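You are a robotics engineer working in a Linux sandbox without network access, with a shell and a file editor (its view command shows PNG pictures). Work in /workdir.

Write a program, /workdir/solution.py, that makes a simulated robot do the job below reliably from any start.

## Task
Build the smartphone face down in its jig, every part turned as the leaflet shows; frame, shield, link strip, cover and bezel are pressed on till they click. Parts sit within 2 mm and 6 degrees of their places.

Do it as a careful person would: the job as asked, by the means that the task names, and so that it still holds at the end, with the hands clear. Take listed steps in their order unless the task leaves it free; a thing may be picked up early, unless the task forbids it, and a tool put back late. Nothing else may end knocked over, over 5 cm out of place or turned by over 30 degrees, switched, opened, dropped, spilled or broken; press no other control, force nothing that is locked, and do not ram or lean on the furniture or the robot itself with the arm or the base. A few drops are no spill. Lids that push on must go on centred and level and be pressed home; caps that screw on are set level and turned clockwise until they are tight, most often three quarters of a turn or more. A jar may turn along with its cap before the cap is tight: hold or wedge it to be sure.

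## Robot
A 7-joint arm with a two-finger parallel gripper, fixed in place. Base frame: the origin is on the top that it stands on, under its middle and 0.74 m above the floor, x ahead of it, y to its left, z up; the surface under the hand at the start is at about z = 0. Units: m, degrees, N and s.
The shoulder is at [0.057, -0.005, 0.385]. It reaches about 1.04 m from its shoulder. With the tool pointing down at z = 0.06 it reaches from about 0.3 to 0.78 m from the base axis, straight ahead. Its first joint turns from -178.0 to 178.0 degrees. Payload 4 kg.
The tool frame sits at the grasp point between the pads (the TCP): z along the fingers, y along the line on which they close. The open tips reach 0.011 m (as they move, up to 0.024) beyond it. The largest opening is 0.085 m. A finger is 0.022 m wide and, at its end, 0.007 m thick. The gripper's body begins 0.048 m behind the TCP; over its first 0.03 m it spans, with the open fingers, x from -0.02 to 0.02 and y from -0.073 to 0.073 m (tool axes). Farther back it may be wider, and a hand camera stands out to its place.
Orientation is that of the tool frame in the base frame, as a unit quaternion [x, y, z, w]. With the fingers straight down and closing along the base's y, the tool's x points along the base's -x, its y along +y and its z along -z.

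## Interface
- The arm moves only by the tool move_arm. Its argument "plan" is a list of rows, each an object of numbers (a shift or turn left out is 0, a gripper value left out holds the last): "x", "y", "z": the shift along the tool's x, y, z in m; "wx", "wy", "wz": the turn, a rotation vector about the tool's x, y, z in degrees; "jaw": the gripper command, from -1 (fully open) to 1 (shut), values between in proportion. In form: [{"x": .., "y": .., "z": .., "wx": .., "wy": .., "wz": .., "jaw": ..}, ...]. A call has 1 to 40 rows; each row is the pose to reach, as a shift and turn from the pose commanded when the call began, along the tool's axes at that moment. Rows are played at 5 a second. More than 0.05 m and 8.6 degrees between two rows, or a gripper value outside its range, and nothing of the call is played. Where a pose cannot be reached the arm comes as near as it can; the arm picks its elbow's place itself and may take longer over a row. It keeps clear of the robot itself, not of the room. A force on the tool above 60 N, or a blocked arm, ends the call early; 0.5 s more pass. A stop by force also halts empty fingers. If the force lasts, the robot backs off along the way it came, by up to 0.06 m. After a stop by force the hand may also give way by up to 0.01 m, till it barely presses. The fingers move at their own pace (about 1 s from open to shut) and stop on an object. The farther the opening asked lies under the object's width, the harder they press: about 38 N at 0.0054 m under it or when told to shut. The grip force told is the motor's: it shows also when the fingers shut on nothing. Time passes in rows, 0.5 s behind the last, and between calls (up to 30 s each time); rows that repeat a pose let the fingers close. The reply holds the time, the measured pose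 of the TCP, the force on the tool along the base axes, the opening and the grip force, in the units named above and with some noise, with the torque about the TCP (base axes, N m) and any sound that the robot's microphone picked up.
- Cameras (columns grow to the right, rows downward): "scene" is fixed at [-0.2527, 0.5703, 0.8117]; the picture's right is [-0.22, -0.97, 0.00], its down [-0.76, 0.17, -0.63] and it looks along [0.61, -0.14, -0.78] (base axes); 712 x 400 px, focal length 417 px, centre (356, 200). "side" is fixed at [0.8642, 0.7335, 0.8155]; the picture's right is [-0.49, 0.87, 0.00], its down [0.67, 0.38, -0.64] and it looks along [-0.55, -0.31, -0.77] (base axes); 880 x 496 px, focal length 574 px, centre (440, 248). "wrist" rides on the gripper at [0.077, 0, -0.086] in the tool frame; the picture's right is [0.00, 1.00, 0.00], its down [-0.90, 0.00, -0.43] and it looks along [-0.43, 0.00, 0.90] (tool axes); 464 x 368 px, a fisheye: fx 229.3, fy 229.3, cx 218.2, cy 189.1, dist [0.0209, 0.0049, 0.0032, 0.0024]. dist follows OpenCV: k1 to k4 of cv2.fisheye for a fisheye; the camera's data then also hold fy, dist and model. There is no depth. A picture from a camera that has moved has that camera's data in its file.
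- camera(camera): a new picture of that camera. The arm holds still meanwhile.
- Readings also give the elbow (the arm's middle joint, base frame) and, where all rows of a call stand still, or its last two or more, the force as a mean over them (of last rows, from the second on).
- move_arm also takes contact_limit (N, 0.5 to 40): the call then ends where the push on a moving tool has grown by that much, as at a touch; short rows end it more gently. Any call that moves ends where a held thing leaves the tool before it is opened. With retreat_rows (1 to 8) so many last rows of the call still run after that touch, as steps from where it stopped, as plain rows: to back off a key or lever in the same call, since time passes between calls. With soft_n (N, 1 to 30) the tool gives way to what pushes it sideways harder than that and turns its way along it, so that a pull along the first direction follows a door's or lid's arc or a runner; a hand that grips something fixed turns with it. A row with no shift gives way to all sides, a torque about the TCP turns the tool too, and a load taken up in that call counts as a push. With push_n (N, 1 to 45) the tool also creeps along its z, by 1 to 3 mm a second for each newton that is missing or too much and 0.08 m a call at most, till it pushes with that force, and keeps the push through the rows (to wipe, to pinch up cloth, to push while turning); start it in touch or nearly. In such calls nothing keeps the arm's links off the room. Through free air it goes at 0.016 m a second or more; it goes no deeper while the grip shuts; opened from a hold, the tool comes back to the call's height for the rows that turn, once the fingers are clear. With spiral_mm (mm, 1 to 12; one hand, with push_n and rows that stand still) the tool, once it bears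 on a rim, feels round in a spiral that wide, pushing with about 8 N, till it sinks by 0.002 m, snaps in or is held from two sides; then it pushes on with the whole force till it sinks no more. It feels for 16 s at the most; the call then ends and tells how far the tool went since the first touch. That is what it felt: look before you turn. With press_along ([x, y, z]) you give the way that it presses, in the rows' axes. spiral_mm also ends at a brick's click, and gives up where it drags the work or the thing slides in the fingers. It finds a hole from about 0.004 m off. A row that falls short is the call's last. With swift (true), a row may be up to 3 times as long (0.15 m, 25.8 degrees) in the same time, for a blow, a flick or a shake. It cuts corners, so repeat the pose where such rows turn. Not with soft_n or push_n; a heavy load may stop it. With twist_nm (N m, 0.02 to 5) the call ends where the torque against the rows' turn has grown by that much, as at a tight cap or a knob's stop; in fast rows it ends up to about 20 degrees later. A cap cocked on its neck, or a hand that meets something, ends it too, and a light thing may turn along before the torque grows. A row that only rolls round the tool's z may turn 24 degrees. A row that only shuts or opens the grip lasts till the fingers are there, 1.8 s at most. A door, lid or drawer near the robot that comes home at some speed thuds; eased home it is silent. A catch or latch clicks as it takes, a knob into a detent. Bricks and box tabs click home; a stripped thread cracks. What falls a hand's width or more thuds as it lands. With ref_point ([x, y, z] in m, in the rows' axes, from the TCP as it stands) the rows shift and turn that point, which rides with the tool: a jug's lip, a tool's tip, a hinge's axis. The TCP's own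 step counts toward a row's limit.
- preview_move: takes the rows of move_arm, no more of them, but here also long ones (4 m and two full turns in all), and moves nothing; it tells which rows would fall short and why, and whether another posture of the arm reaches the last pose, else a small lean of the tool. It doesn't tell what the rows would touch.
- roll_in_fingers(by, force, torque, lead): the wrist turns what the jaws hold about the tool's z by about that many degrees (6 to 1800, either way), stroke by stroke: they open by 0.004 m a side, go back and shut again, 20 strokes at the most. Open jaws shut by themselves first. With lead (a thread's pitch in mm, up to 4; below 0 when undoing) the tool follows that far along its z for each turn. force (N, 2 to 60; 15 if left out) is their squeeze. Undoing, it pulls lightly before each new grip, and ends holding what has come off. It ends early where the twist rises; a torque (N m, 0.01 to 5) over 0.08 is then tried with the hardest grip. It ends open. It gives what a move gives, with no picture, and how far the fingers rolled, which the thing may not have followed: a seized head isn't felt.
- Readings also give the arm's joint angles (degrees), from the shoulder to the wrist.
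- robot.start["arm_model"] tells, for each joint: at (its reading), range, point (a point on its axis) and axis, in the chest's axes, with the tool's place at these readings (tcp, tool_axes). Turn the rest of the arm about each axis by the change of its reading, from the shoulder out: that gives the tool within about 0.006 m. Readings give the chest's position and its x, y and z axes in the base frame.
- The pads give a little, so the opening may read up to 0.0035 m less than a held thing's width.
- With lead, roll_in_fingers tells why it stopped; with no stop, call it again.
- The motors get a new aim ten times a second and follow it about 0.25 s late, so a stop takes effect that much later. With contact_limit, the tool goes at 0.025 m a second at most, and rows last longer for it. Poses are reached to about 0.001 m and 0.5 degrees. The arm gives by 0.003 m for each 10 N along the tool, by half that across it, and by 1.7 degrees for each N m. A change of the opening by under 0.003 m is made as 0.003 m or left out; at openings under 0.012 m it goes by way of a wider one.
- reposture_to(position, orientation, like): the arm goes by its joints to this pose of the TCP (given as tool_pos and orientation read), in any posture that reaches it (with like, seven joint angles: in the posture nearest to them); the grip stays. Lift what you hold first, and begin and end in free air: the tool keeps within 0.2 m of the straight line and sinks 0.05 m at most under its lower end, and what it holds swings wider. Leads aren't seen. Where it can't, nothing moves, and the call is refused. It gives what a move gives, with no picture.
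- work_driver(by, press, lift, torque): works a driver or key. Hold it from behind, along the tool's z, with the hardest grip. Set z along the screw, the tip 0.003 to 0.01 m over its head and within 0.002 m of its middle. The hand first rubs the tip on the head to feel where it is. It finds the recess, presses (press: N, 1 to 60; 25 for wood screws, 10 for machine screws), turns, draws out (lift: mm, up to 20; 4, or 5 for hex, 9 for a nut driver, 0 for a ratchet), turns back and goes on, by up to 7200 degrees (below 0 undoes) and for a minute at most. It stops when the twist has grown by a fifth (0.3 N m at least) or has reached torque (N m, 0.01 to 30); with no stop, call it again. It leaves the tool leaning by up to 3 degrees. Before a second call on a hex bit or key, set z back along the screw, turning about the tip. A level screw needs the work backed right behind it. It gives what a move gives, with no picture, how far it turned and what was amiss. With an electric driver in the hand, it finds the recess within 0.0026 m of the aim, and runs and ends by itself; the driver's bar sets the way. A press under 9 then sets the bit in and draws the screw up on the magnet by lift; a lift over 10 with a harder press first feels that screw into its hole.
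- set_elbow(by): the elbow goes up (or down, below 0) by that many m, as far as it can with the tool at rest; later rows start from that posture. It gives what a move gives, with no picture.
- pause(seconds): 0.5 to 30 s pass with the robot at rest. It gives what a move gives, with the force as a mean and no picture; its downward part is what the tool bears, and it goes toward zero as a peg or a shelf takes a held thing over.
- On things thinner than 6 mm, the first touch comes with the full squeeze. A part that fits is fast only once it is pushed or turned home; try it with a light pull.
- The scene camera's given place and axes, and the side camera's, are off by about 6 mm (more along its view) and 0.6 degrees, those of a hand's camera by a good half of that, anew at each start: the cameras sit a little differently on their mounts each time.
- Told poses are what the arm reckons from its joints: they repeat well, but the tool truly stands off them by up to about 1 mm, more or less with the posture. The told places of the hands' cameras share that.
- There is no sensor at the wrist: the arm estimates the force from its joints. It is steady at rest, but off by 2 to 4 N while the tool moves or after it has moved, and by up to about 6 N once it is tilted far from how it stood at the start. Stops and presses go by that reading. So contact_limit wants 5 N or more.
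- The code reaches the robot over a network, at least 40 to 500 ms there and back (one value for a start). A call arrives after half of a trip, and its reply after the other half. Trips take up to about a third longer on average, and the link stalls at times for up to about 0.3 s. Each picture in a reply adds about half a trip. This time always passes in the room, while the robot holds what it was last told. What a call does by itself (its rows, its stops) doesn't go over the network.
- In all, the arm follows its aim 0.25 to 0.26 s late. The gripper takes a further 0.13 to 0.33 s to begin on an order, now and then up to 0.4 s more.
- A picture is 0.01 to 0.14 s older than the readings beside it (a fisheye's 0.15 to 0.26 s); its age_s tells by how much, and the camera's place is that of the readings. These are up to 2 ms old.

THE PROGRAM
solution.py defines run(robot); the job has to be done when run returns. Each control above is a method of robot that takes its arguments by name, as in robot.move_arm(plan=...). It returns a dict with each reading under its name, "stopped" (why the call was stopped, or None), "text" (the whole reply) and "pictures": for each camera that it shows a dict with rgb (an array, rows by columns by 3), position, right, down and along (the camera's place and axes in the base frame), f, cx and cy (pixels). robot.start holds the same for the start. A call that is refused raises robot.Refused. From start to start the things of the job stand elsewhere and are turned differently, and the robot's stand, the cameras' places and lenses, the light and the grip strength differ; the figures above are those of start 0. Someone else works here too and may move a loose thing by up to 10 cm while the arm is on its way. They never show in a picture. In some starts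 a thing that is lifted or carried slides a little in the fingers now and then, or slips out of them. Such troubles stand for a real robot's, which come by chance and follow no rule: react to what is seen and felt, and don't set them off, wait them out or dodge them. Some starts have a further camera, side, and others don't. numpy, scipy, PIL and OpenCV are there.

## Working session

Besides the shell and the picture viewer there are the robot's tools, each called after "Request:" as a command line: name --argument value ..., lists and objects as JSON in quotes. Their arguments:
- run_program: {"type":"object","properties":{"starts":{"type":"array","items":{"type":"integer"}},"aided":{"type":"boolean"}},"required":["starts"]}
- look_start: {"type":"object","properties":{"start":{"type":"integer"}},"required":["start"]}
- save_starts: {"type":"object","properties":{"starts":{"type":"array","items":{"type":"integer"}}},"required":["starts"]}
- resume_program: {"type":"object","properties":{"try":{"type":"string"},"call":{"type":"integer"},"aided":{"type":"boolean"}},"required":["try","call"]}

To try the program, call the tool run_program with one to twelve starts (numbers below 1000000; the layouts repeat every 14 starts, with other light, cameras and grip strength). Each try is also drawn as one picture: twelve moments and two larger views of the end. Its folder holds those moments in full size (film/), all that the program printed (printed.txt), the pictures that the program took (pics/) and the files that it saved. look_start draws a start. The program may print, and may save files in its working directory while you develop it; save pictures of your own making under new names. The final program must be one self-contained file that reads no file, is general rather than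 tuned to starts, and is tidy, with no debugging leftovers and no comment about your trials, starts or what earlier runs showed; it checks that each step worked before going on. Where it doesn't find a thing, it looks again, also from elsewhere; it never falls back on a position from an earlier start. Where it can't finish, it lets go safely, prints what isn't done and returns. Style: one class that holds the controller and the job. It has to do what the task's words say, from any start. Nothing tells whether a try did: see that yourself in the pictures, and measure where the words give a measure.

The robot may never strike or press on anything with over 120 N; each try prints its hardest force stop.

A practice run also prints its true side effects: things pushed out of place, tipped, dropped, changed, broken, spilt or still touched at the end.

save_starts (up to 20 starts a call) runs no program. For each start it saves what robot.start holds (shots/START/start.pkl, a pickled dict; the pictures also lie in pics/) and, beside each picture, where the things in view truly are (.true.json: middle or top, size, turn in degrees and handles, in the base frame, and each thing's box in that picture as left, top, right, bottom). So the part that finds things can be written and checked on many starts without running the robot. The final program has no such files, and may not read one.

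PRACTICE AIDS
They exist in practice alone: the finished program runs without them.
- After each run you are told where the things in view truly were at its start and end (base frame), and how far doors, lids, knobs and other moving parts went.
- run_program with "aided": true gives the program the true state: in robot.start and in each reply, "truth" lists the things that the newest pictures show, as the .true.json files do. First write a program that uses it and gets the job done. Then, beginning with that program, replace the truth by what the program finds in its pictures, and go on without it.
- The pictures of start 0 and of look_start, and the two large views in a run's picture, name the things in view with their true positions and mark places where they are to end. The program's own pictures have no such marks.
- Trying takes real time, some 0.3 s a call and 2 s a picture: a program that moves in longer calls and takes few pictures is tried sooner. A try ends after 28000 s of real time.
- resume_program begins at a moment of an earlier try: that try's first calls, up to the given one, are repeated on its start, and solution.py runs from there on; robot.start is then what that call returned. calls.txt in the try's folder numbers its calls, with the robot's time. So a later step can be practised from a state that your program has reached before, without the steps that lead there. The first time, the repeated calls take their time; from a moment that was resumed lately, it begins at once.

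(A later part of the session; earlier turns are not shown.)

```bash
cd /workdir; cat src/30_arm.py src/40_find.py
```

```text
    # ------------------------------------------------------------------ the arm's reach

    def forward(self, joints):
        """The tool's pose at these joint angles, and a point and the axis of each joint."""
        pose, points, axes = np.eye(4), [], []
        for (point, axis, zero), angle in zip(self.chain, joints):
            points.append(self.apply(pose, point))
            axes.append(pose[:3, :3] @ axis)
            step = self.pose(turn=axis * (angle - zero))
            step[:3, 3] = point - step[:3, :3] @ point
            pose = pose @ step
        return pose @ self.chain_end, np.array(points), np.array(axes)

    def wrist_of(self, tool):
        """Where the wrist's middle is, seen from the shoulder."""
        return tool[:3, 3] - .3095 * tool[:3, 2] - self.shoulder

    def postures(self, tool):
        """Joint angles with the elbow up that reach a pose clear of their stops and of the leaflet, best first."""
        wrist = self.wrist_of(tool)
        if not .247 < np.linalg.norm(wrist) < .729:
            return
        bearing, free = np.arctan2(wrist[1], wrist[0]), [0, 1, 3, 4, 5, 6]
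        for swivel in np.array([0, -.3, .3, -.6, -.9]) * (1 if bearing > 0 else -1):
            joints = np.array([bearing, .6, swivel, 1.6, 0, .9, self.yaw_of(tool @ FACE_DOWN) - bearing + np.pi])
            for _ in range(40):
                pose, points, axes = self.forward(joints)
                error = np.r_[tool[:3, 3] - pose[:3, 3], .3 * cv2.Rodrigues(tool[:3, :3] @ pose[:3, :3].T)[0].ravel()]
                if np.linalg.norm(error) < 1e-4:
                    joints = (joints + np.pi) % (2 * np.pi) - np.pi
                    inside = (joints > self.limits[:, 0] + 3 * DEG) & (joints < self.limits[:, 1] - 3 * DEG)
                    if inside.all() and self.leaflet_gap(joints) > .025:
                        yield joints
                    break
                jacobian = np.c_[np.cross(axes, pose[:3, 3] - points), .3 * axes].T[:, free]
                step = jacobian.T @ np.linalg.solve(jacobian @ jacobian.T + 1e-5 * np.eye(6), error)
                joints[free] += step * min(1, .4 / abs(step).max())
                joints[3] = max(joints[3], .05)

    def reaches(self, tool):
        return next(self.postures(tool), None) is not None

    def leaflet_gap(self, joints):
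        """How far the forearm, the hand and its camera stay from the leaflet."""
        if self.leaflet is None:
            return 1.0
        tool, points, _ = self.forward(joints)
        wrist = self.wrist_of(tool) + self.shoulder
        balls = np.r_[np.linspace(points[3], wrist, 5), np.linspace(wrist, self.apply(tool, np.array([0, 0, -.02])), 6),
                      [self.apply(tool, CAMERA)]]
        beyond = abs(self.apply(np.linalg.inv(self.leaflet), balls)) - LEAFLET
        return (np.linalg.norm(np.maximum(beyond, 0), axis=1) - np.r_[[.05] * 5, [.06] * 6, .03]).min()

    def hand_points(self, width):
        """The corners of the hand and of its camera, along the tool's axes."""
        _, middles, halves = self.hand_boxes(None, width)
        corners = np.array(list(itertools.product((-1, 1), repeat=3)))
        return np.r_[(middles[:, None] + halves[:, None] * corners).reshape(-1, 3), CAMERA + .022 * corners]

    def lowest(self, tool):
        """The height of the lowest point of the hand and of what it holds."""
        points = self.hand_points(self.width)
        if self.held:
            corners = np.array(list(itertools.product((-.5, .5), (-.5, .5), (0, 1)))) * self.models[self.held]['size']
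            points = np.r_[points, self.apply(self.grip, corners)]
        return self.apply(tool, points)[:, 2].min()

    def lifted(self, tool):
        """The pose, raised as far as it takes to pass over all that lies on the table."""
        return self.shifted(tool, (0, 0, max(0, CRUISE - self.lowest(tool))))

    # ------------------------------------------------------------------ moving

    def note(self, reply):
        self.tool = self.pose(reply['tool_pos'], Rotation.from_quat(reply['orientation']).as_rotvec())
        self.joints = np.radians(reply['joint angles'])
        self.width, self.force = reply['width'], np.array(reply.get('mean force', reply['force']))
        self.reply = reply
        if self.held:
            self.poses[self.held] = self.tool @ self.grip

    def command(self, control, **arguments):
        """Uses one of the robot's controls and keeps the readings that come back."""
        try:
            self.note(getattr(self.robot, control)(**arguments))
        except self.robot.Refused as refusal:
            raise OutOfReach(f'{control} was refused: {refusal}') from None
        self.snaps += self.reply['text'].count('snap')
        if self.reply['stopped']:
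            self.aim = self.tool
        if self.held and ('left the tool' in (self.reply['stopped'] or '') or self.reply['gripper_force'] < 1.5):
            name, self.held = self.held, None
            raise Trouble(f'the {name} slipped out of the fingers')

    def follow(self, poses, **options):
        """Moves the tool through poses, one for each row, and keeps track of the pose that the arm is aiming at."""
        rows = [dict(zip(('x', 'y', 'z', 'wx', 'wy', 'wz'), np.r_[shift, turn / DEG].tolist()))
                for shift, turn in (self.gap(self.aim, pose) for pose in poses)]
        self.command('move_arm', plan=rows, **options)
        if not self.reply['stopped']:
            self.aim = poses[-1] if np.linalg.norm(self.gap(self.tool, poses[-1])[0]) < .008 else self.tool

    def glide(self, target, step=.025, rest=0, **options):
        """Moves the tool in a straight line, by a step for each row, and lets it rest there for some rows."""
        shift, turn = self.gap(self.aim, target)
        count = min(40 - rest, int(max(np.linalg.norm(shift) / step, np.linalg.norm(turn) / (7 * DEG))) + 1)
        shares = np.minimum(np.arange(1, count + rest + 1) / count, 1)
        self.follow([self.aim @ self.pose(shift * share, turn * share) for share in shares], **options)

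    def settle(self, target, tolerance=.3 * MM, tries=3):
        """Corrects the aim till the readings agree with the target."""
        for _ in range(tries):
            shift, turn = self.gap(self.tool, target)
            if np.linalg.norm(shift) < tolerance and np.linalg.norm(turn) < .4 * DEG:
                return
            self.glide(self.aim @ self.pose(.8 * shift, .8 * turn), rest=3)

    def swing(self, target, splits=3):
        """Goes to a pose by the joints, in several hops where one would sag or graze the leaflet."""
        for goal in self.postures(target):
            path = np.linspace(self.joints, goal, 9)[1:-1]
            sags = min(self.lowest(self.forward(joints)[0]) for joints in path) < CRUISE - 4 * MM
            grazes = min(self.leaflet_gap(joints) for joints in path) < .015
            middle = self.lifted(self.forward(path[3])[0])
            if grazes:
                middle = self.shifted(middle, .08 * self.leaflet[:3, 2])
            if splits and (sags or grazes) and self.reaches(middle):
                self.swing(middle, splits - 1)
                return self.swing(target, splits - 1)
            try:
                self.command('reposture_to', position=target[:3, 3].tolist(), like=np.degrees(goal).tolist(),
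                             orientation=Rotation.from_matrix(target[:3, :3]).as_quat().tolist())
            except OutOfReach:
                continue
            if self.reply['stopped'] or np.linalg.norm(self.gap(self.tool, target)[0]) > 5 * MM:
                self.aim = self.tool
                raise Trouble(f'the arm did not arrive: {self.reply["stopped"]}')
            self.aim = target
            return
        raise OutOfReach('the arm finds no way there')

    def travel(self, target):
        """Goes straight up to cruising height and then across to that height over a pose."""
        if self.lowest(self.tool) < CRUISE - 3 * MM:
            self.glide(self.lifted(self.aim), step=.012)
        self.swing(self.lifted(target))

    def open_to(self, width):
        self.command('move_arm', plan=[{'jaw': float(np.clip(1 - width / .0425, -1, 1))}])

    # ------------------------------------------------------------------ looking

    def picture(self):
        """A picture from the hand camera, taken once the arm has come to rest."""
        self.command('pause', seconds=.5)
        picture = self.robot.camera(camera='wrist')['pictures']['wrist']
        return self.view_of(picture, self.hand_boxes(self.tool, self.width))

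    def outward(self, point):
        """The axis to turn about so that fingers over a point lean away from the arm's base."""
        way = (point - self.shoulder)[:2]
        return np.array([way[1], -way[0], 0]) / np.linalg.norm(way)

    def spin_of(self, tool):
        """Roughly the last joint's angle at a pose."""
        wrist = self.wrist_of(tool)
        return (self.yaw_of(tool @ FACE_DOWN) - np.arctan2(wrist[1], wrist[0])) % (2 * np.pi) - np.pi

    def look_at(self, point, distance, side=0, spin=None):
        """Takes a picture of a point, from some degrees to one side, with the last joint near an angle."""
        spin = self.joints[6] if spin is None else spin
        sight = CAMERA + distance * self.pose(turn=(side * DEG, 0, 0))[:3, :3] @ SIGHT
        options = []
        for yaw, lean in itertools.product(range(0, 360, 10), (0, 12, 24, 36, 48, -12, -24)):
            tool = self.pose(turn=self.outward(point) * lean * DEG) @ self.pose(turn=(0, 0, yaw * DEG)) @ FACE_DOWN
            tool = self.lifted(self.shifted(tool, point - self.apply(tool, sight)))
            eye = self.apply(tool, CAMERA) - point
            slant = max(0, np.arccos(eye[2] / np.linalg.norm(eye)) - 28 * DEG)
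            options.append((abs(lean) * DEG + 1.5 * slant + .2 * abs(self.spin_of(tool) - spin), tool))
        for _, tool in sorted(options, key=lambda option: option[0]):
            with contextlib.suppress(OutOfReach):
                self.travel(tool)
                return dict(self.picture(), middle=point)
        raise OutOfReach('no place to look from')

    # ------------------------------------------------------------------ getting to know the bench

    def find_jig(self):
        """Finds the jig from afar and confirms it from above."""
        self.glide(self.shifted(self.tool, (0, 0, max(0, .38 - self.tool[2, 3]))))
        for bearing in (None, -50, 0, 50):
            if bearing is not None:
                self.swing(self.pose(self.shoulder + .4 * self.pose(turn=(0, 0, bearing * DEG))[:3, 0]) @ FACE_DOWN)
            found = [guess for view in self.fixed_views() + [self.picture()]
                     for guess in self.candidates('jig', view, (.35, 0), .6, PAD[2], 2)]
            for _, guess in sorted(found, key=lambda guess: -guess[0])[:2]:
                with contextlib.suppress(OutOfReach):
                    view = self.look_at(guess[:3, 3], .47)
                    pose, share = self.sight_jig(view, guess)
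                    if share > .4 and self.colour_score('jig', pose, [view]) > .35:
                        return pose
        raise Trouble('the jig is nowhere to be seen')

    def sight_jig(self, view, guess):
        pose = self.candidates('jig', view, guess[:3, 3], .13, PAD[2], 1)[0][1]
        return self.fit('jig', pose, [view], (20, 20, 10, 2, 2, 10), (10, 8, 6, 4, 3, 2))

    def calibrate(self, jig):
        """Learns from the jig how the hand camera truly sits and how it shows colours."""
        views, sightings = [], []
        first = 2.3 if self.joints[6] > 0 else -2.3
        for distance, side, share in ((.25, 0, 1), (.14, 15, 1), (.14, -15, .33), (.25, 0, -.33), (.14, 15, -.33), (.14, -15, -1)):
            views.append(self.look_at(self.apply(jig, PAD), distance, side, first * share))
            jig = self.level(self.sight_jig(views[-1], jig)[0])
            sightings.append(jig[:3, 3].copy())
        rows = [np.c_[np.eye(3), -self.eye_of(view)[:3, :3]] for view in views] + [np.eye(6)[2], .05 * np.eye(6)[3:]]
        solution = np.linalg.lstsq(np.vstack(rows), np.concatenate(sightings + [np.zeros(4)]), rcond=None)[0]
        jig[:3, 3], self.mount = solution[:3], self.mount @ self.pose(solution[3:])
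        jig, _ = self.fit('jig', jig, views, (5, 5, 1, .3, .3, 3), (6, 5, 4, 3, 2), calibrate=True)
        jig[2, 3] = self.feel_height(self.apply(jig, PAD)) - PAD[2]
        jig, share = self.fit('jig', self.level(jig), views, (5, 5, .005, .3, .3, 3), (5, 4, 3, 2, 2), calibrate=True)
        if share < .55:
            raise Trouble('the views of the jig do not agree')
        margin = np.stack(np.meshgrid((-.042, .042), np.linspace(-.06, .06, 30), .0135), -1).reshape(-1, 3)
        slate = np.median(np.vstack([self.colours_at(view, self.apply(jig, margin)) for view in views]), 0)
        self.balance = self.balance * np.float32(COLOURS['slate'][0] / slate * np.sqrt(slate.mean() / 85))
        label = np.stack(np.meshgrid(np.linspace(-.03, .03, 40), np.linspace(-.079, -.071, 8), .0135), -1).reshape(-1, 3)
        self.poses['jig'] = max((self.level(jig) @ self.pose(turn=(0, 0, turn)) for turn in (0, np.pi)), key=lambda end: sum(
            self.colours_at(view, self.apply(end, label)).mean(1).std() for view in views[::3]))
        self.table = jig[2, 3]

    def colours_at(self, view, points):
        return self.sample(view, self.project(view, points)[0][None])[0]

    def feel_height(self, point):
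        """The height at which the shut fingers touch a surface that is seen at a point."""
        self.open_to(0)
        tool = self.pose(point + (0, 0, self.tip_reach(0)), (0, 0, self.yaw_of(self.tool @ FACE_DOWN))) @ FACE_DOWN
        self.travel(tool)
        self.glide(self.shifted(tool, (0, 0, .008)), step=.008)
        self.glide(self.shifted(tool, (0, 0, -.012)), step=.6 * MM, contact_limit=6)
        touched = self.reply['stopped']
        height = self.tool[2, 3] - self.tip_reach(0)
        self.glide(self.lifted(self.tool), step=.012)
        self.open_to(.085)
        if not touched:
            raise Trouble('the fingers felt nothing where the jig was seen')
        return height

    def fixed_views(self):
        """New pictures from the cameras that stand in the room."""
        return [self.view_of(self.robot.camera(camera=name)['pictures'][name]) for name in self.cameras]

    def survey(self, rows=(-.04,)):
        """Looks over the bench on both sides of the jig."""
        self.overview = []
        for y, x in itertools.product(rows, (0, -.22, -.44, .22, .44)):
            with contextlib.suppress(OutOfReach):
                self.overview.append(self.look_at(self.apply(self.poses['jig'], np.array([x, y, .01])), .27))

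    def overview_of(self, pose, radius=.24):
        return [view for view in self.overview if np.linalg.norm((view['middle'] - pose[:3, 3])[:2]) < radius]

    def find_leaflet(self):
        """Finds the leaflet, which leans back behind the jig, by its pale face and the table round its foot."""
        lean = self.pose(turn=(62 * DEG, 0, 0)) @ self.pose((0, LEAFLET[1], 0))
        face = self.apply(lean, np.stack(np.meshgrid(np.linspace(-.2, .2, 15), (-.14, -.125, -.08), 0), -1).reshape(-1, 3))
        ground = np.array([(x, y, 0) for x in np.linspace(-.2, .2, 15) for y in (-.008, -.02)]
                          + [(a * x, y, 0) for a in (-1, 1) for x in (.22, .235) for y in (0, .01, .02)])
        options = np.array([self.poses['jig'] @ self.pose((x, y, 0), (0, 0, yaw * DEG)) for x, y, yaw in itertools.product(
            np.arange(-.12, .121, .015), np.arange(.11, .3, .01), range(-27, 28, 3))])
        points = np.einsum('nij,pj->npi', options[:, :3, :3], np.r_[face, ground]) + options[:, None, :3, 3]
        score = 0
        for view in self.fixed_views() + self.overview:
            pixels, seen = self.project(view, points)
            rgb = self.sample(view, pixels)
            paleness = self.likeness(rgb, 'white') - self.likeness(rgb, 'table')
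            score = score + (seen * paleness) @ np.r_[np.ones(len(face)), -np.ones(len(ground))]
        self.leaflet = options[np.argmax(score)] @ lean

    def find_trays(self):
        """Finds the two blue trays. The small one is known by the parts on its stands."""
        found = sorted((guess for view in self.overview for guess in self.candidates(
            'large tray', view, view['middle'], .12, .008, 1)), key=lambda guess: -guess[0])
        first = found[0][1]
        second = next((pose for _, pose in found if np.linalg.norm(pose[:3, 3] - first[:3, 3]) > .25), first)
        options = []
        for places in ((first, second), (second, first)):
            for name, pose in zip(('small tray', 'large tray'), places):
                pose[2, 3] = self.table
                self.poses[name], _ = self.fit(name, self.turned_like(name, pose, self.poses['jig']), self.overview_of(pose, .3),
                                               (15, 15, .01, .01, .01, 10), (14, 12, 9, 6, 4, 3, 2))
            stocked = sum(self.colour_score(name, self.stand_of(name), self.overview_of(self.stand_of(name))) for name in STANDS)
            options.append((stocked, dict(self.poses)))
        self.poses = max(options, key=lambda option: option[0])[1]

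    # ------------------------------------------------------------------ finding parts

    def bodies(self, *without):
        """The things that may hide others."""
        return [self.boxes_of(name, pose) for name, pose in self.poses.items() if name not in without and 'tray' not in name]

    def top_of(self, name, pose):
        return self.apply(pose, np.array([0, 0, self.models[name]['points'][:, 2].mean()]))

    def turned_like(self, name, pose, reference):
        """Of the turns in which a thing looks the same, the one nearest to a reference."""
        step = 2 * np.pi / SYMMETRY.get(name, 1)
        return pose @ self.pose(turn=(0, 0, step * round((self.yaw_of(reference) - self.yaw_of(pose)) / step)))

    def headroom(self, points, *without):
        """How far points lie above the table and above the things on it, each along its own up."""
        room = points[:, 2] - self.table
        for name, pose in self.poses.items():
            if name not in without:
                local = (points - pose[:3, 3]) @ pose[:3, :3]
                over = (abs(local[:, :2]) < self.models[name]['size'][:2] / 2).all(1)
                if over.any():
                    plates = self.top_plate(self.models[name], local[over, :2])
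                    tops = np.append(self.models[name]['shape'][:, 5], -1)[plates]
                    room[over] = np.minimum(room[over], local[over, 2] - tops)
        return room

    def stand_of(self, name):
        return self.poses['small tray'] @ self.pose(np.r_[STANDS[name][:2], 11] * MM)

    def rating(self, name, pose, share, views):
        """How well a pose is borne out. What shows within the outline of a larger part may be print on it."""
        inside = any((abs(self.gap(self.poses[other], pose)[0][:2]) < self.models[other]['size'][:2] / 2).all()
                     for other in STEPS if other in self.poses and other != name)
        small = self.models[name]['size'][:2].max() < .1
        return share * self.colour_score(name, pose, views, self.bodies(name)) * (.4 if inside and small else 1)

    def guesses(self, name):
        """The poses in which the overview may show a part, best first."""
        found = sorted((guess for view in self.overview for guess in self.candidates(
            name, view, view['middle'], .16, self.table + .015, 2)), key=lambda guess: -guess[0])
        tries = [(pose, (8, 8, 5, 8, 8, 10), 0) for _, pose in found[:6]]
        if name in STANDS:
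            tries.insert(0, (self.stand_of(name), (4, 4, .2, .2, .2, 2), .5))
        rated = []
        for pose, spread, bonus in tries:
            if all(np.linalg.norm(pose[:2, 3] - other[:2, 3]) > .008 for _, other in rated):
                views = self.overview_of(pose)
                pose, share = self.fit(name, pose, views, spread, bodies=self.bodies(name) if name == 'cover' else ())
                rated.append(((self.rating(name, pose, share, views) + .1 * bonus) * (1 + bonus), pose))
        return [pose for _, pose in sorted(rated, key=lambda guess: -guess[0])]

    def take_stock(self):
        """Notes where the overview shows each loose part."""
        for name in sorted(set(STEPS) - set(self.done), key=lambda name: (name == 'cover', -self.models[name]['size'].prod())):
            self.poses[name] = self.turned_like(name, self.guesses(name)[0], self.poses['jig'])

    def refine(self, name, starts, views):
        """The best fit to close views from some starting poses: (rating, pose). Lying flat is the likelier way."""
        bodies = [self.boxes_of(other, pose) for other, pose in self.poses.items()
                  if other != name and (other in self.done or other in STEPS and name == 'cover')]
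        if name == 'shield':
            starts = list(starts) + [pose @ self.pose(turn=(0, 0, np.pi / 2)) for pose in starts]
        rated = []
        for start in starts:
            pose, share = self.fit(name, start, views, (8, 8, 8, 20, 20, 12), (10, 8, 6, 4, 3, 2, 2), bodies)
            rated.append((share * self.colour_score(name, pose, views, bodies), pose))
            if self.tilt_of(pose) < 9 * DEG:
                pose, share = self.fit(name, self.level(pose), views, (2, 2, 2, .05, .05, 3), (3, 2, 2), bodies)
                rated.append((1.05 * share * self.colour_score(name, pose, views, bodies), pose))
        rating, pose = max(rated, key=lambda entry: entry[0])
        return rating, self.turned_like(name, pose, self.poses['jig'])

    def inspect(self, name, guess, spin=None):
        """Looks closely at a place from two sides: (rating, pose, views)."""
        size = self.models[name]['size']
        point, distance = self.top_of(name, guess), .135 + .2 * max(0, size[:2].max() - .03)
        views = [self.look_at(point, distance, side, spin) for side in (-17, 17)]
        starts = [pose for _, pose in self.candidates(name, views[0], point, .02, point[2], 1)] + [guess]
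        return (*self.refine(name, starts, views), views)

    def locate(self, name):
        """Finds a loose part precisely, looking farther afield where it is not at its last known place."""
        plan = self.plan_grip(name, self.seat_of(name))
        rating, self.poses[name], views = self.inspect(name, self.poses[name], plan and self.spin_of(self.poses[name] @ plan['hold']))
        self.log('RATING', name, rating)
        return views
```

```bash
cd /workdir; cat src/50_plan.py src/60_job.py src/90_run.py; cat mk.py dev.py e_job.py lg.sh sh.py off2.py truth.py
```

```text
    # ------------------------------------------------------------------ choosing a grip

    def seat_of(self, name):
        base, place = STEPS[name]
        return self.poses[base] @ self.pose(np.array(place) * MM)

    def finger_points(self, width, play):
        """Points on the finger tips all the way from holding a width to being play wider, and on the rest of the hand."""
        across = np.arange(.3 * MM, 8 * MM + play / 2, 1.2 * MM)
        reach = self.tip_reach(width + 2 * np.clip(across - 7 * MM, 0, play / 2))
        tips = [(x, side * (width / 2 + y), z) for x in np.linspace(-.0117, .0117, 17) for side in (-1, 1)
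                for y, z in zip(across, reach)]
        flanks = [(x, y, z - rise) for x, y, z in tips if abs(x) > .011 for rise in (.003, .007, .012)]
        return np.r_[tips, flanks, self.hand_points(width + play)[8:]]

    def hold_pose(self, width, turn, offset, pitch, roll):
        """The tool's pose on a part, with the lowest corner of its finger tips level with the part's underside."""
        pose = self.pose(turn=(0, 0, turn)) @ self.pose((offset, 0, 0)) @ FACE_DOWN @ self.pose(turn=(roll, 0, 0))
        pose = pose @ self.pose(turn=(0, pitch, 0)) @ self.pose((.009 * np.clip(pitch / .3, -1, 1), 0, -self.tip_reach(width)))
        corners = np.array([(x, y, self.tip_reach(width)) for x in (-.011, .011) for y in (-width / 2, width / 2)])
        return self.shifted(pose, (0, 0, -self.apply(pose, corners)[:, 2].min()))

    def plan_grip(self, name, seat, avoid=()):
        """The best way to take a part as it lies and to set it on a seat, or None."""
        model, pose = self.models[name], self.poses[name]
        width, length, flank = model['shape'][0, 2], model['shape'][0, 3], FLANKS.get(name, MODELS[name][0][5]) * MM
        ways = []
        for turn in np.arange(4) * np.pi / 2:
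            across, along = (length, width) if round(np.cos(turn)) else (width, length)
            if across < .061:
                span = max(6 * MM, .36 * along)
                for share, pitch, roll in itertools.product(np.linspace(-1, 1, 9), range(-50, 51, 10), (0, -4, 4, -9, 9, -15, 15)):
                    cost = share ** 2 * (1 + 10 * span) + abs(pitch) / 15 + abs(roll) / 3
                    ways.append((cost, across, turn, share * span, pitch * DEG, roll * DEG))
        best = dict(cost=np.inf)
        for cost, across, turn, offset, pitch, roll in sorted(ways):
            if cost >= best['cost']:
                break
            taking, setting = (self.hold_pose(across, turn, offset, pitch, lean) for lean in (roll, 0))
            if not all(.247 < np.linalg.norm(self.wrist_of(tool)) < .729 for tool in (pose @ taking, seat @ setting)):
                continue
            to_take = -self.headroom(self.apply(pose @ taking, self.finger_points(across, PLAY)), name).min()
            to_set = -self.headroom(self.apply(seat @ setting, self.finger_points(across, RELEASE)), name).min()
            top = flank - BLUNT * np.cos(pitch) - across * abs(np.sin(roll))
            lift = max(to_take / pose[2, 2], min(to_set + .3 * MM, top - 1.2 * MM), top - 3 * MM)
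            bite, drop = top - lift, max(0, to_set - lift)
            if bite < -.5 * MM or drop > 2.5 * MM:
                continue
            cost += 3 * max(0, 1.2 - bite / MM) + max(0, 2 - bite / MM) + drop / MM
            taking, setting = self.shifted(taking, (0, 0, lift)), self.shifted(setting, (0, 0, lift))
            cost += sum(60 * max(0, np.linalg.norm(self.wrist_of(tool)) - .7) for tool in (pose @ taking, seat @ setting))
            if cost < best['cost']:
                joints = [next(self.postures(tool), None) for end in (pose @ taking, seat @ setting) for tool in (end, self.lifted(end))]
                if all(posture is not None for posture in joints):
                    cost += sum(abs(posture[2]) + max(0, abs(posture[6]) - 2.8) for posture in joints) / 2
                    cost += .1 * (abs(joints[0][6] - self.joints[6]) + abs(joints[2][6] - joints[0][6]))
                    if cost < best['cost']:
                        best = dict(cost=cost, hold=taking, width=across, bite=bite, drop=drop, way=(turn / DEG, offset / MM, pitch / DEG, roll / DEG, lift / MM))
        return best if 'hold' in best else None

    # ------------------------------------------------------------------ handling parts

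    def take(self, name, plan, views):
        """Grips a part as planned and lifts it."""
        width = plan['width']
        self.open_to(width + PLAY)
        self.travel(self.poses[name] @ plan['hold'])
        view = self.picture()
        rating, pose = self.refine(name, [self.poses[name]], views + [view])
        self.poses[name] = pose
        tool = pose @ plan['hold']
        self.glide(self.shifted(tool, .008 * pose[:3, 2]), step=.012)
        self.glide(tool, step=2 * MM, rest=3, contact_limit=7)
        if not self.reply['stopped']:
            self.settle(tool, .5 * MM, 1)
        self.log('at grip', fmt(np.linalg.inv(tool) @ self.tool))
        self.open_to(width - np.clip(1.5 * plan['bite'], 2.5 * MM, 3.5 * MM))
        self.log('closed', fmt(np.linalg.inv(tool) @ self.tool), self.width, self.reply['gripper_force'], self.force)
        if abs(self.width - width) > 2 * MM or self.reply['gripper_force'] < 2.5:
            raise Trouble(f'the fingers missed the {name}')
        self.held = name
        self.grip = self.squared(np.linalg.inv(self.tool) @ pose)
        self.log('   grip', fmt(self.grip))
        self.glide(self.shifted(self.aim, (0, 0, .008)), step=.003)
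        self.glide(self.lifted(self.aim), step=.01)

    def squared(self, grip):
        """A part's pose in the hand once the pads have centred it and laid its sides flat against them."""
        middle = self.pose((0, 0, self.models[self.held]['shape'][0, 5] / 2))
        grip = grip @ middle
        axis = grip[:3, np.argmax(abs(grip[1, :2]))]
        grip[:3, :3] = self.pose(turn=np.cross(axis * np.sign(axis[1]), (0, 1, 0)))[:3, :3] @ grip[:3, :3]
        grip[1, 3] = 0
        return grip @ np.linalg.inv(middle)

    def track_held(self, view):
        """Corrects the held part's pose in the hand from a picture."""
        name = self.held
        crosswise = abs(self.grip[1, 0]) > .7
        spread = (.4, 3, .3, 3, .5, 1) if crosswise else (3, .4, .3, .5, 3, 1)
        pose, share = self.fit(name, self.poses[name], [view], spread, (5, 4, 3, 2, 2))
        self.grip = np.linalg.inv(self.tool) @ pose
        self.poses[name] = pose
        self.log('   grip', fmt(self.grip), 'colour', self.colour_score(name, pose, [view]))
        return share

    def track_phone(self, views):
        """Corrects the poses of the jig and of what sits in it from new pictures."""
        stack = ['jig'] + self.done
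        for name in stack:
            if name in ('jig', 'cover') or name in ('frame', 'main board') and 'cover' not in stack:
                spread = (3, 3, .4, .1, .1, 1) if name == 'jig' else (.5, .5, .2, .1, .1, .5)
                pose, share = self.fit(name, self.poses[name], views, spread, (4, 3, 2, 2) if name == 'jig' else (2, 2, 2), self.bodies(name))
                if share > .4:
                    moved = pose @ np.linalg.inv(self.poses[name])
                    for other in stack:
                        if self.rests_on(other, name):
                            self.poses[other] = moved @ self.poses[other]

    def rests_on(self, name, base):
        return name == base or name in STEPS and self.rests_on(STEPS[name][0], base)

    def rim_height(self, name, seat):
        """How high the walls that a part's outline has to pass stand above its seat."""
        half = self.models[name]['size'][:2] / 2
        grid = np.stack(np.meshgrid(*[np.arange(-side - 2 * MM, side + 2.1 * MM, MM) for side in half], 0), -1).reshape(-1, 3)
        return -self.headroom(self.apply(seat, grid[(abs(grid[:, :2]) > half - 2.5 * MM).any(1)]), name).min()

    def rub(self, centre, radius):
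        """Moves the tool once round a small level circle and back to its centre."""
        angles = np.linspace(0, 2.25 * np.pi, 10)
        self.follow([self.shifted(centre, (radius * np.cos(angle), radius * np.sin(angle), 0)) for angle in angles] + [centre] * 2)

    def set_in(self, name, plan):
        """Carries the held part to its seat, lowers it and lets go."""
        rim = self.rim_height(name, self.seat_of(name))
        for height in (None, rim + .002):
            tool = self.seat_of(name) @ np.linalg.inv(self.grip)
            if height is None:
                self.travel(tool)
            else:
                self.glide(self.shifted(tool, (0, 0, height)), step=.008)
            view = self.picture()
            self.track_held(view)
            self.track_phone([view])
        tool = self.seat_of(name) @ np.linalg.inv(self.grip)
        floor = tool[2, 3] + plan['drop']
        self.glide(self.shifted(tool, (0, 0, rim + .001)), rest=3)
        self.settle(self.shifted(tool, (0, 0, rim + .001)), .5 * MM, 1)
        self.log('above', rim, fmt(np.linalg.inv(self.seat_of(name)) @ self.poses[name]))
        for radius in (1.1 * MM, 1.8 * MM, 2.5 * MM, None):
            self.glide(self.shifted(self.aim, (0, 0, floor - MM - self.aim[2, 3])), step=.7 * MM, rest=3, contact_limit=6)
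            self.log('down', fmt(np.linalg.inv(self.seat_of(name)) @ self.poses[name]), self.force)
            if radius is None or self.tool[2, 3] < floor + min(1.3 * MM, (rim - plan['drop']) / 2):
                break
            self.rub(self.shifted(tool, (0, 0, self.tool[2, 3] - 1.2 * MM - tool[2, 3])), radius)
            self.log('rubbed', fmt(np.linalg.inv(self.seat_of(name)) @ self.poses[name]), self.force)
            self.glide(self.shifted(self.tool, (0, 0, -.5 * MM)))
        self.picture()
        self.held = None
        self.open_to(plan['width'] + RELEASE)
        self.glide(self.shifted(self.aim, (0, 0, .008)), step=.003)
        self.glide(self.lifted(self.aim), step=.012)

    def check(self, name):
        self.open_to(.085)
        seat = self.seat_of(name)
        views = [self.look_at(self.top_of(name, seat), .135, side) for side in (-17, 17)]
        self.track_phone(views)
        seat = self.seat_of(name)
        self.poses[name], share = self.fit(name, seat, views, (2, 2, 2, 5, 5, 5), (4, 3, 2, 2), self.bodies(name, STEPS[name][0]))
        self.log('CHECK', name, fmt(np.linalg.inv(seat) @ self.poses[name]), share, self.colour_score(name, self.poses[name], views))

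    def press(self, name, place=(0, 0), force=30):
        self.open_to(0)
        pose = self.poses[name]
        top = self.models[name]['shape'][self.top_plate(self.models[name], np.array([place]))[0], 5]
        point = self.apply(pose, np.r_[place, top]) + (0, 0, self.tip_reach(0))
        tools = [self.pose(point, (0, 0, self.yaw_of(pose) + turn)) @ FACE_DOWN for turn in np.arange(4) * np.pi / 2]
        tool = min((tool for tool in tools if self.reaches(tool)), key=lambda tool: np.linalg.norm(self.gap(self.tool, tool)[1]))
        self.travel(tool)
        self.glide(self.shifted(tool, (0, 0, .004)), step=.008)
        self.glide(self.shifted(tool, (0, 0, -.016)), step=.6 * MM, contact_limit=force)
        self.log('pressed', name, fmt(np.linalg.inv(tool) @ self.tool), self.force)
        self.glide(self.lifted(self.tool), step=.008)

    def install(self, name):
        views = self.locate(name)
        plan = self.plan_grip(name, self.seat_of(name))
        self.log('PLAN', name, fmt(self.poses[name]), plan and {k: np.round(v, 4) for k, v in plan.items() if k != 'hold'})
        self.take(name, plan, views)
        self.set_in(name, plan)
        self.check(name)
        if name in CLICKING:
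            self.press(name)
            self.check(name)
        self.done.append(name)

    def prepare(self):
        self.calibrate(self.find_jig())
        self.survey()
        self.find_leaflet()
        self.find_trays()
        self.take_stock()


def run(robot):
    PhoneBuilder(robot).build()
"""mk.py [exp.py [checkpoint.pkl]] : builds solution.py"""
import sys,glob,base64,zlib
s=''.join(open(f).read() for f in sorted(glob.glob('src/*.py')))
if len(sys.argv)>1:
    state=repr(base64.b64encode(zlib.compress(open(sys.argv[2],'rb').read())).decode()) if len(sys.argv)>2 else 'None'
    s+=open('dev.py').read()+f'\nSTATE={state}\n'+open(sys.argv[1]).read()
open('solution.py','w').write(s)
compile(s,'solution.py','exec')

import pickle, time, base64, zlib, traceback
def fmt(T): return f"{np.round(T[:3,3]*1e3,2).tolist()} {Rotation.from_matrix(T[:3,:3]).as_euler('ZYX',degrees=True).round(1).tolist()}"
class Dev(PhoneBuilder):
    calls = 0
    npic = 0
    def log(self, *a):
        with open('log.txt', 'a') as f: print(f"[{self.calls} t{self.reply['t']}]", *a, file=f)
    def command(self, control, **k):
        try: super().command(control, **k)
        except OutOfReach as e: self.log('  refused', e, k.get('position'), np.round(k.get('like', 0))); raise
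        self.calls += 1
        r = self.reply
        extra = [l for l in r['text'].split('\n') if l.split(':')[0] not in KNOWN]
        with open('trace.txt', 'a') as f:
            print(self.calls, r['t'], control, len(k.get('plan', ())), {a: b for a, b in k.items() if a not in ('plan', 'position', 'orientation', 'like')}, fmt(self.tool @ FACE_DOWN), 'w', r['width'], r['gripper_force'], 'F', self.force.tolist(), 'q', r['joint angles'], r['stopped'], extra, file=f)
        if r['stopped'] or extra: self.log('  !', control, r['stopped'], extra)
    def view_of(self, picture, hand=None):
        v = super().view_of(picture, hand); self.calls += 1; self.npic += 1
        v['id'] = self.calls
        pickle.dump(dict(picture=picture, tool=self.tool, width=self.width, hand=hand is not None, mount=self.mount, poses=dict(self.poses), held=self.held, grip=self.grip, done=list(self.done)), open(f'v{self.calls:04d}.pkl', 'wb'))
        return v
    def fit(self, name, pose, views, spread, *a, **k):
        T, s = super().fit(name, pose, views, spread, *a, **k)
        if not getattr(self, 'quiet', 0): self.log('  fit', name, [v['id'] for v in views], spread, fmt(T), round(s, 2), ('mount ' + fmt(self.mount)) if k.get('calibrate') else '')
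        return T, s
    def checkpoint(self, tag):
        st = {k: v for k, v in self.__dict__.items() if k not in ('robot', 'models', 'reply')}
        pickle.dump(st, open(f'ck_{self.calls:04d}_{tag}.pkl'.replace(' ', '_'), 'wb'))
    @classmethod
    def make(cls, robot, state):
        if state is None: return cls(robot)
        self = cls.__new__(cls); self.robot = robot
        self.models = {name: self.build_model(plates) for name, plates in MODELS.items()}
        self.__dict__.update(pickle.loads(zlib.decompress(base64.b64decode(state))))
        if 'tool_pos' in robot.start: self.note(robot.start)
        if not hasattr(self, 'aim'): self.aim = self.tool
        return self
KNOWN = {'t','tool_pos','orientation','force','mean force','moment','width','gripper_force','joint angles','elbow',"joints allow a turn about the tool's z of",'chest position','chest axes'}
UPTO='bezel'
def run(robot):
    b=Dev.make(robot,STATE)
    try:
        if STATE is None:
            b.quiet=1; b.prepare(); b.quiet=0
            b.command('pause',seconds=.5); b.checkpoint('survey')
        for n in STEPS:
            if n not in b.done:
                b.log('=====',n); b.install(n); b.command('pause',seconds=.5); b.checkpoint(n)
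            if n==UPTO: break
    except Exception: traceback.print_exc()
#!/bin/bash
# lg.sh run start [pattern] : short log
d=$(ls -d runs/$(printf %03d $1)_start$2); grep -v '  fit \|   grip \|the force on the tool changed by as much as was asked; the commanded pose now lies on the row.s line, as far along as the tool got \["' $d/log.txt | sed 's/np.float64//g; s/np.int64//g; s/array//g; s/  */ /g; s/stopped in row \([0-9]*\): the force on the tool changed[^[]*/row\1 /' | cut -c1-${W:-190}; tail -${T:-3} $d/printed.txt
"""sh.py run ids... : raw wrist pictures side by side"""
from off2 import *
run=sys.argv[1]; run=tuple(map(int,run.split(':'))) if ':' in run else int(run)
ims=[]
for i in map(int,sys.argv[2:]):
    im=cv2.resize(raw(run,i)['picture']['rgb'],None,fx=1.4,fy=1.4,interpolation=cv2.INTER_CUBIC); cv2.putText(im,str(i),(5,25),0,.8,(255,255,0),2); ims.append(im)
save('tmp/a.png',grid(ims,min(3,len(ims))))
import pickle,glob,json,numpy as np,cv2,time,sys,os
os.chdir('/workdir')
exec(compile(''.join(open(f).read() for f in sorted(glob.glob('src/*.py'))),'src','exec'))
from viz import save,grid
from truth import truth
class R0:
    class Refused(Exception): pass
    def __init__(s,n=0): s.start=pickle.load(open(f'shots/{n}/start.pkl','rb'))
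def new(n=0): return PhoneBuilder(R0(n))
def rd(run): return sorted(glob.glob(f"runs/{run[0]:03d}_start{run[1]}" if isinstance(run,tuple) else f"runs/{int(run):03d}_*"))[0]
def raw(run,i): return pickle.load(open(f'{rd(run)}/v{i:04d}.pkl','rb'))
def ids(run): return [int(f[-8:-4]) for f in sorted(glob.glob(f'{rd(run)}/v*.pkl'))]
def lv(b,run,i,state=False):
    o=raw(run,i)
    if state: b.mount,b.poses,b.held,b.grip,b.done=o['mount'],dict(o['poses']),o['held'],o['grip'],o['done']; b.tool=o['tool']; b.width=o['width']
    v=b.view_of(o['picture'],b.hand_boxes(o['tool'],o['width']) if o['hand'] else None); v['id']=i; v['tool']=o['tool']
    return v
def fmt(T): return f"{np.round(T[:3,3]*1e3,2).tolist()} {Rotation.from_matrix(T[:3,:3]).as_euler('ZYX',degrees=True).round(1).tolist()}"
def draw(b,name,T,v,scale=4,pad=14,bodies=()):
    pts,g,f,w,t=b.match_edges(name,T,v,2,bodies)
    allp=b.project(v,b.apply(T,b.models[name]['points']))[0]
    lo=np.maximum(allp.min(0)-pad,0).astype(int); hi=np.minimum(allp.max(0)+pad,v['rgb'].shape[1::-1]).astype(int)
    if (hi<=lo).any(): return np.zeros((10,10,3),np.uint8)
    if scale>20: scale=scale/(hi-lo).max()
    im=cv2.resize(v['rgb'][lo[1]:hi[1],lo[0]:hi[0]],None,fx=scale,fy=scale,interpolation=cv2.INTER_CUBIC)
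    for u,ff,ww in zip(b.project(v,pts)[0],f,w):
        c=(0,255,0) if abs(ff)<.8 and ww>.1 else (255,0,255)
        cv2.circle(im,tuple(np.round(((u-lo+.5)*scale-.5)*16).astype(int)),14,c,-1,cv2.LINE_AA,4)
    return im
import json,glob,numpy as np
NAMES={'phone jig':'jig','display panel':'display','phone frame':'frame','teal phone cover':'cover','copper shield':'shield','black loudspeaker':'loudspeaker','blue charging board':'charging board','vibration motor':'motor','green main board':'main board','white earpiece':'earpiece','gold camera':'gold camera','silver camera':'silver camera','flat phone battery':'battery','orange link strip':'link strip','camera bezel':'bezel','smartphone leaflet':'leaflet'}
def truth(s):
    out={}
    for f in glob.glob(f'shots/{s}/pics/*.true.json'):
        for t in json.load(open(f))['things']:
            n=NAMES.get(t['name'],t['name'])
            if 'tray' in n: n='small tray' if t['size'][1]>0.2 else 'large tray'
            out[n]=t
    return out
if __name__=='__main__':
  for s in range(14):
    T=truth(s); print('---',s,[n for n in T if n not in NAMES.values()])
    for n in ('jig','leaflet','small tray','large tray','display','frame','cover','battery','shield','bezel','link strip','main board'):
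        if n in T:
            t=T[n]; c=t['centre']; r=np.hypot(c[0]-.06,c[1]); az=np.degrees(np.arctan2(c[1],c[0]-.06))
            print(f"{n[:5]}({c[0]:.3f},{c[1]:.3f},{c[2]*1e3:.0f}) y{t['yaw']:.0f} t{t['tilt']} r{r:.2f} a{az:.0f}",end=' | ')
    print()
```

```bash
cd /workdir; ls runs; for s in 6 9; do echo == $s; grep -n "snap" runs/015_start$s/trace.txt | cut -c1-330; grep -n "=====" runs/015_start$s/log.txt; done; ls runs/015_start6 | grep -v '^v0'; W=200 ./lg.sh 15 9 | sed -n '/===== shield/,$p'
```

```text
002_start13
003_start0
005_start0
006_start0
007_start0
008_start0
008_start10
008_start11
008_start13
008_start2
008_start5
008_start7
008_start9
009_start0
010_start0
011_start0
012_start7
013_start12
013_start26
014_start11
014_start12
014_start6
015_start11
015_start12
015_start6
015_start9
== 6
97:130 213.5 move_arm 34 {'contact_limit': 30} [390.5, 304.3, 49.5] [-89.7, 0.0, 0.0] w 0.0 20.1 F [-1.3, -0.6, 3.9] q [41.8, 51.2, -0.9, 106.1, 1.9, 22.8, 46.1] stopped in row 34: the force on the tool changed by as much as was asked; the commanded pose now lies on the row's line, as far along as the tool got ['heard: snap', "s
419:526 793.2 move_arm 34 {'contact_limit': 30} [406.5, 274.8, 55.3] [-91.6, 0.1, 0.4] w 0.0 20.8 F [-5.2, -3.0, 27.2] q [38.6, 49.9, 0.4, 107.9, -0.5, 21.9, 50.5] None ['heard: snap']
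500:627 950.1 move_arm 34 {'contact_limit': 30} [390.4, 304.2, 58.7] [-0.1, 0.1, -0.2] w 0.0 20.8 F [-3.1, -0.8, 2.5] q [40.7, 50.1, -2.7, 105.9, 5.2, 24.2, 132.7] stopped in row 34: the force on the tool changed by as much as was asked; the commanded pose now lies on the row's line, as far along as the tool got ['heard: snap', 
548:685 1033.2 move_arm 34 {'contact_limit': 30} [380.3, 252.2, 61.9] [0.0, 0.0, 0.0] w 0.0 20.8 F [-7.1, -2.8, 29.3] q [36.4, 47.5, -2.3, 114.3, 5.4, 18.4, 136.9] None ['heard: snap']
3:[51 t97.3] ===== display
26:[89 t151.3] ===== frame
54:[139 t223.8] ===== motor
80:[176 t270.0] ===== charging board
113:[217 t324.7] ===== loudspeaker
142:[261 t380.7] ===== silver camera
168:[298 t427.0] ===== gold camera
202:[346 t493.5] ===== earpiece
228:[384 t540.4] ===== main board
263:[436 t642.3] ===== battery
301:[484 t717.9] ===== shield
338:[535 t803.7] ===== link strip
373:[586 t880.7] ===== cover
409:[636 t960.0] ===== bezel
== 9
102:135 216.3 move_arm 34 {'contact_limit': 30} [421.4, -59.5, 49.6] [45.3, 0.1, 0.0] w 0.0 22.5 F [-0.5, -0.4, 2.1] q [-8.8, 47.6, 0.9, 122.2, -3.7, 10.3, -121.6] stopped in row 32: the force on the tool changed by as much as was asked; the commanded pose now lies on the row's line, as far along as the tool got ['heard: snap', 
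410:517 843.3 move_arm 34 {'contact_limit': 30} [412.6, -91.8, 56.8] [136.6, -0.1, 0.0] w 0.0 22.7 F [-0.8, -0.3, 3.0] q [-14.5, 46.4, 0.4, 122.6, -1.5, 11.0, -27.1] stopped in row 32: the force on the tool changed by as much as was asked; the commanded pose now lies on the row's line, as far along as the tool got ['heard: snap'
489:616 983.1 move_arm 34 {'contact_limit': 30} [421.1, -59.9, 58.9] [-135.0, 0.1, 0.0] w 0.0 22.2 F [-2.6, -0.8, 2.6] q [-10.3, 46.1, -0.8, 122.4, 2.9, 11.3, 52.0] stopped in row 30: the force on the tool changed by as much as was asked; the commanded pose now lies on the row's line, as far along as the tool got ['heard: snap',
544:681 1077.4 move_arm 34 {'contact_limit': 30} [377.4, -89.5, 62.9] [-134.2, -0.1, -0.2] w 0.0 22.9 F [-0.1, -1.8, 2.7] q [-16.5, 44.5, -0.6, 129.0, 3.0, 6.5, 58.9] stopped in row 30: the force on the tool changed by as much as was asked; the commanded pose now lies on the row's line, as far along as the tool got ['heard: snap
2:[51 t92.5] ===== display
26:[93 t154.8] ===== frame
55:[144 t225.4] ===== motor
81:[185 t344.0] ===== charging board
110:[224 t421.5] ===== loudspeaker
137:[264 t473.3] ===== silver camera
163:[304 t530.1] ===== gold camera
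192:[345 t579.6] ===== earpiece
219:[384 t623.4] ===== main board
245:[429 t697.7] ===== battery
274:[467 t740.0] ===== shield
312:[526 t852.0] ===== link strip
348:[575 t929.1] ===== cover
384:[625 t991.8] ===== bezel
calls.txt
ck_0051_survey.pkl
ck_0089_display.pkl
ck_0139_frame.pkl
ck_0176_motor.pkl
ck_0217_charging_board.pkl
ck_0261_loudspeaker.pkl
ck_0298_silver_camera.pkl
ck_0346_gold_camera.pkl
ck_0384_earpiece.pkl
ck_0436_main_board.pkl
ck_0484_battery.pkl
ck_0535_shield.pkl
ck_0586_link_strip.pkl
ck_0636_cover.pkl
ck_0694_bezel.pkl
film
film.png
log.txt
pics
printed.txt
solution.py
trace.txt
[467 t740.0] ===== shield
[475 t772.6] RATING shield 0.8750607692827835
[475 t772.6] PLAN shield [286.49, 45.69, 10.18] [118.6, 25.2, -8.6] {'cost': (10.2941), 'width': (0.0195), 'bite': (-0.0), 'drop': (0.0023), 'way': ([180. , -4.995 , -20. , 0. , 0.6453])}
[483 t791.1] at grip [0.35, -0.74, 0.17] [0.2, -0.1, -0.1]
[484 t792.2] closed [0.35, -0.74, 0.17] [0.2, -0.1, -0.1] 0.0195 5.8 [-0.64 -1.84 -1.88]
[496 t806.9] above 0.0021000000000000003 [0.02, 0.26, 3.2] [0.0, 0.3, -0.1]
[497 t808.6] down [0.32, -0.13, 2.41] [0.1, 0.4, -0.1] [-1.4 1.03 0.05]
[498 t811.6] rubbed [0.41, 0.22, 1.87] [0.0, 0.1, -0.1] [0. 0.4 0.8]
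[500 t813.7] down [0.41, 0.22, 1.87] [0.0, 0.1, -0.1] [0.01 0.26 0.84]
[512 t830.7] CHECK shield [-0.68, 0.58, 2.38] [1.3, -2.9, 0.3] 0.9783539146850517 0.8589711380004883
[517 t843.3] ! move_arm row32 ['heard: snap', "stopped in row 32: the force on the tool changed by as much as was asked; the commanded pose now lies on the row's line, as far along as the tool got"]
[517 t843.3] pressed shield [0.37, -0.63, 1.15] [-0.0, -0.1, -0.0] [-0.8 -0.3 3. ]
[525 t850.8] CHECK shield [0.09, 0.31, 0.91] [1.3, -0.8, 0.4] 0.9145746869256269 0.8399931383132935
[526 t852.0] ===== link strip
[532 t867.6] RATING link strip 0.6731916527116278
[532 t867.6] PLAN link strip [207.98, 220.94, 10.97] [135.2, 0.0, 0.0] {'cost': (4.1749), 'width': (0.01), 'bite': (0.0012), 'drop': (0.0025), 'way': ([ 90. , -5.634 , -10. , 0. , -1.4651])}
[539 t882.6] at grip [0.14, -0.02, -0.14] [0.1, -0.2, 0.0]
[540 t883.8] closed [0.21, 0.05, -0.16] [0.1, -0.2, 0.0] 0.0099 6.9 [ 0.77 -0.59 -0.62]
[549 t894.3] above 0.003684931893404686 [-0.05, -0.31, 5.09] [-0.0, 0.1, -0.1]
[550 t896.5] down [-0.05, -0.45, 1.99] [-0.0, 0.1, -0.1] [-0.91 -0.41 -1.23]
[562 t907.6] CHECK link strip [-0.15, -0.15, 2.0] [0.3, 0.5, 0.1] 0.8488237218520414 0.5548183716436759
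[566 t920.1] pressed link strip [0.4, 0.85, 1.25] [0.2, 0.0, -0.3] [-2.2 -0.8 2.3]
[574 t927.9] CHECK link strip [-0.02, -0.28, 2.04] [-0.8, 1.6, -0.1] 0.868031558733242 0.5625214119292
[575 t929.1] ===== cover
[581 t937.3] RATING cover 0.858486098261806
[581 t937.3] PLAN cover [695.47, -282.3, 3.43] [140.2, -0.0, 0.0] {'cost': (0.0461), 'width': (0.06), 'bite': (0.003), 'drop': (0), 'way': ([90. , 0. , 0. , 0. , 3.7])}
[587 t945.2] at grip [-0.14, 0.42, 0.17] [-0.1, 0.0, -0.0]
[588 t946.4] closed [-0.15, 0.56, -0.03] [-0.1, 0.0, -0.0] 0.06 8.4 [-1.39 -1.12 -0.66]
[599 t959.8] above 0.002500000000000024 [-0.06, 0.46, 3.42] [0.1, -0.1, -0.0]
[600 t962.4] down [-0.01, 0.45, 0.72] [0.1, -0.2, -0.1] [-0.59 -1.32 1.02]
[612 t972.3] CHECK cover [-0.39, 0.05, 0.95] [-0.0, 0.5, 0.2] 0.9030682417951825 0.8867599847537434
[616 t983.1] ! move_arm row30 ['heard: snap', "stopped in row 30: the force on the tool changed by as much as was asked; the commanded pose now lies on the row's line, as far along as the tool got"]
[616 t983.1] pressed cover [0.36, -0.04, 0.15] [0.2, 0.1, -0.0] [-2.6 -0.8 2.6]
[624 t990.6] CHECK cover [-0.11, -0.37, -0.18] [-0.1, -0.1, 0.2] 0.965942324221643 0.8873448849358115
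[625 t991.8] ===== bezel
[636 t1014.8] RATING bezel 0.6693541893463492
[636 t1014.8] PLAN bezel [331.29, 77.82, 10.38] [135.0, 0.0, -0.0] {'cost': (0.4606), 'width': (0.0301), 'bite': (0.0016), 'drop': (0), 'way': ([90. , 0. , 0. , 0. , 0.3])}
[644 t1024.9] at grip [0.42, -0.24, 0.72] [0.0, -0.2, 0.2]
[645 t1026.0] closed [0.42, -0.24, 0.72] [0.0, -0.2, 0.2] 0.0303 5.9 [ 1.95 -0.94 -1.7 ]
[655 t1036.8] above 0.0020000000000000365 [-0.24, 0.06, 2.38] [-0.1, 0.0, -0.1]
[656 t1038.5] down [-0.45, 0.13, 1.78] [-0.1, 0.0, -0.1] [ 1.7 0.2 -0.7]
[657 t1041.5] rubbed [0.34, -0.37, 1.79] [0.4, -0.3, 0.2] [-0.3 0. 2. ]
[659 t1044.2] down [0.28, -0.39, 1.49] [0.4, -0.2, 0.1] [-1.07 0.11 6.73]
[660 t1047.1] rubbed [0.59, -0.31, 1.68] [0.3, -0.1, 0.2] [ 0.4 -1.6 1.1]
[662 t1049.8] down [0.59, -0.17, 1.48] [0.4, -0.1, 0.2] [-0.8 -1.75 5.8 ]
[663 t1052.8] rubbed [0.03, -0.97, 1.58] [0.4, 0.1, 0.1] [ 0.2 -0.3 3.4]
[665 t1055.3] down [0.45, -0.59, 1.48] [0.4, -0.1, 0.2] [-1.65 -0.39 6.42]
[677 t1066.4] CHECK bezel [0.25, -0.44, 2.3] [0.8, 0.5, -2.3] 0.6017337460908103 0.6028741276275962
[681 t1077.4] ! move_arm row30 ['heard: snap', "stopped in row 30: the force on the tool changed by as much as was asked; the commanded pose now lies on the row's line, as far along as the tool got"]
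[681 t1077.4] pressed bezel [-0.04, 0.92, 1.49] [0.1, -0.1, 0.2] [-0.1 -1.8 2.7]
[689 t1085.1] CHECK bezel [-0.08, -0.18, 0.97] [0.8, 0.3, -1.7] 0.6016603154555952 0.5823708024742033
```

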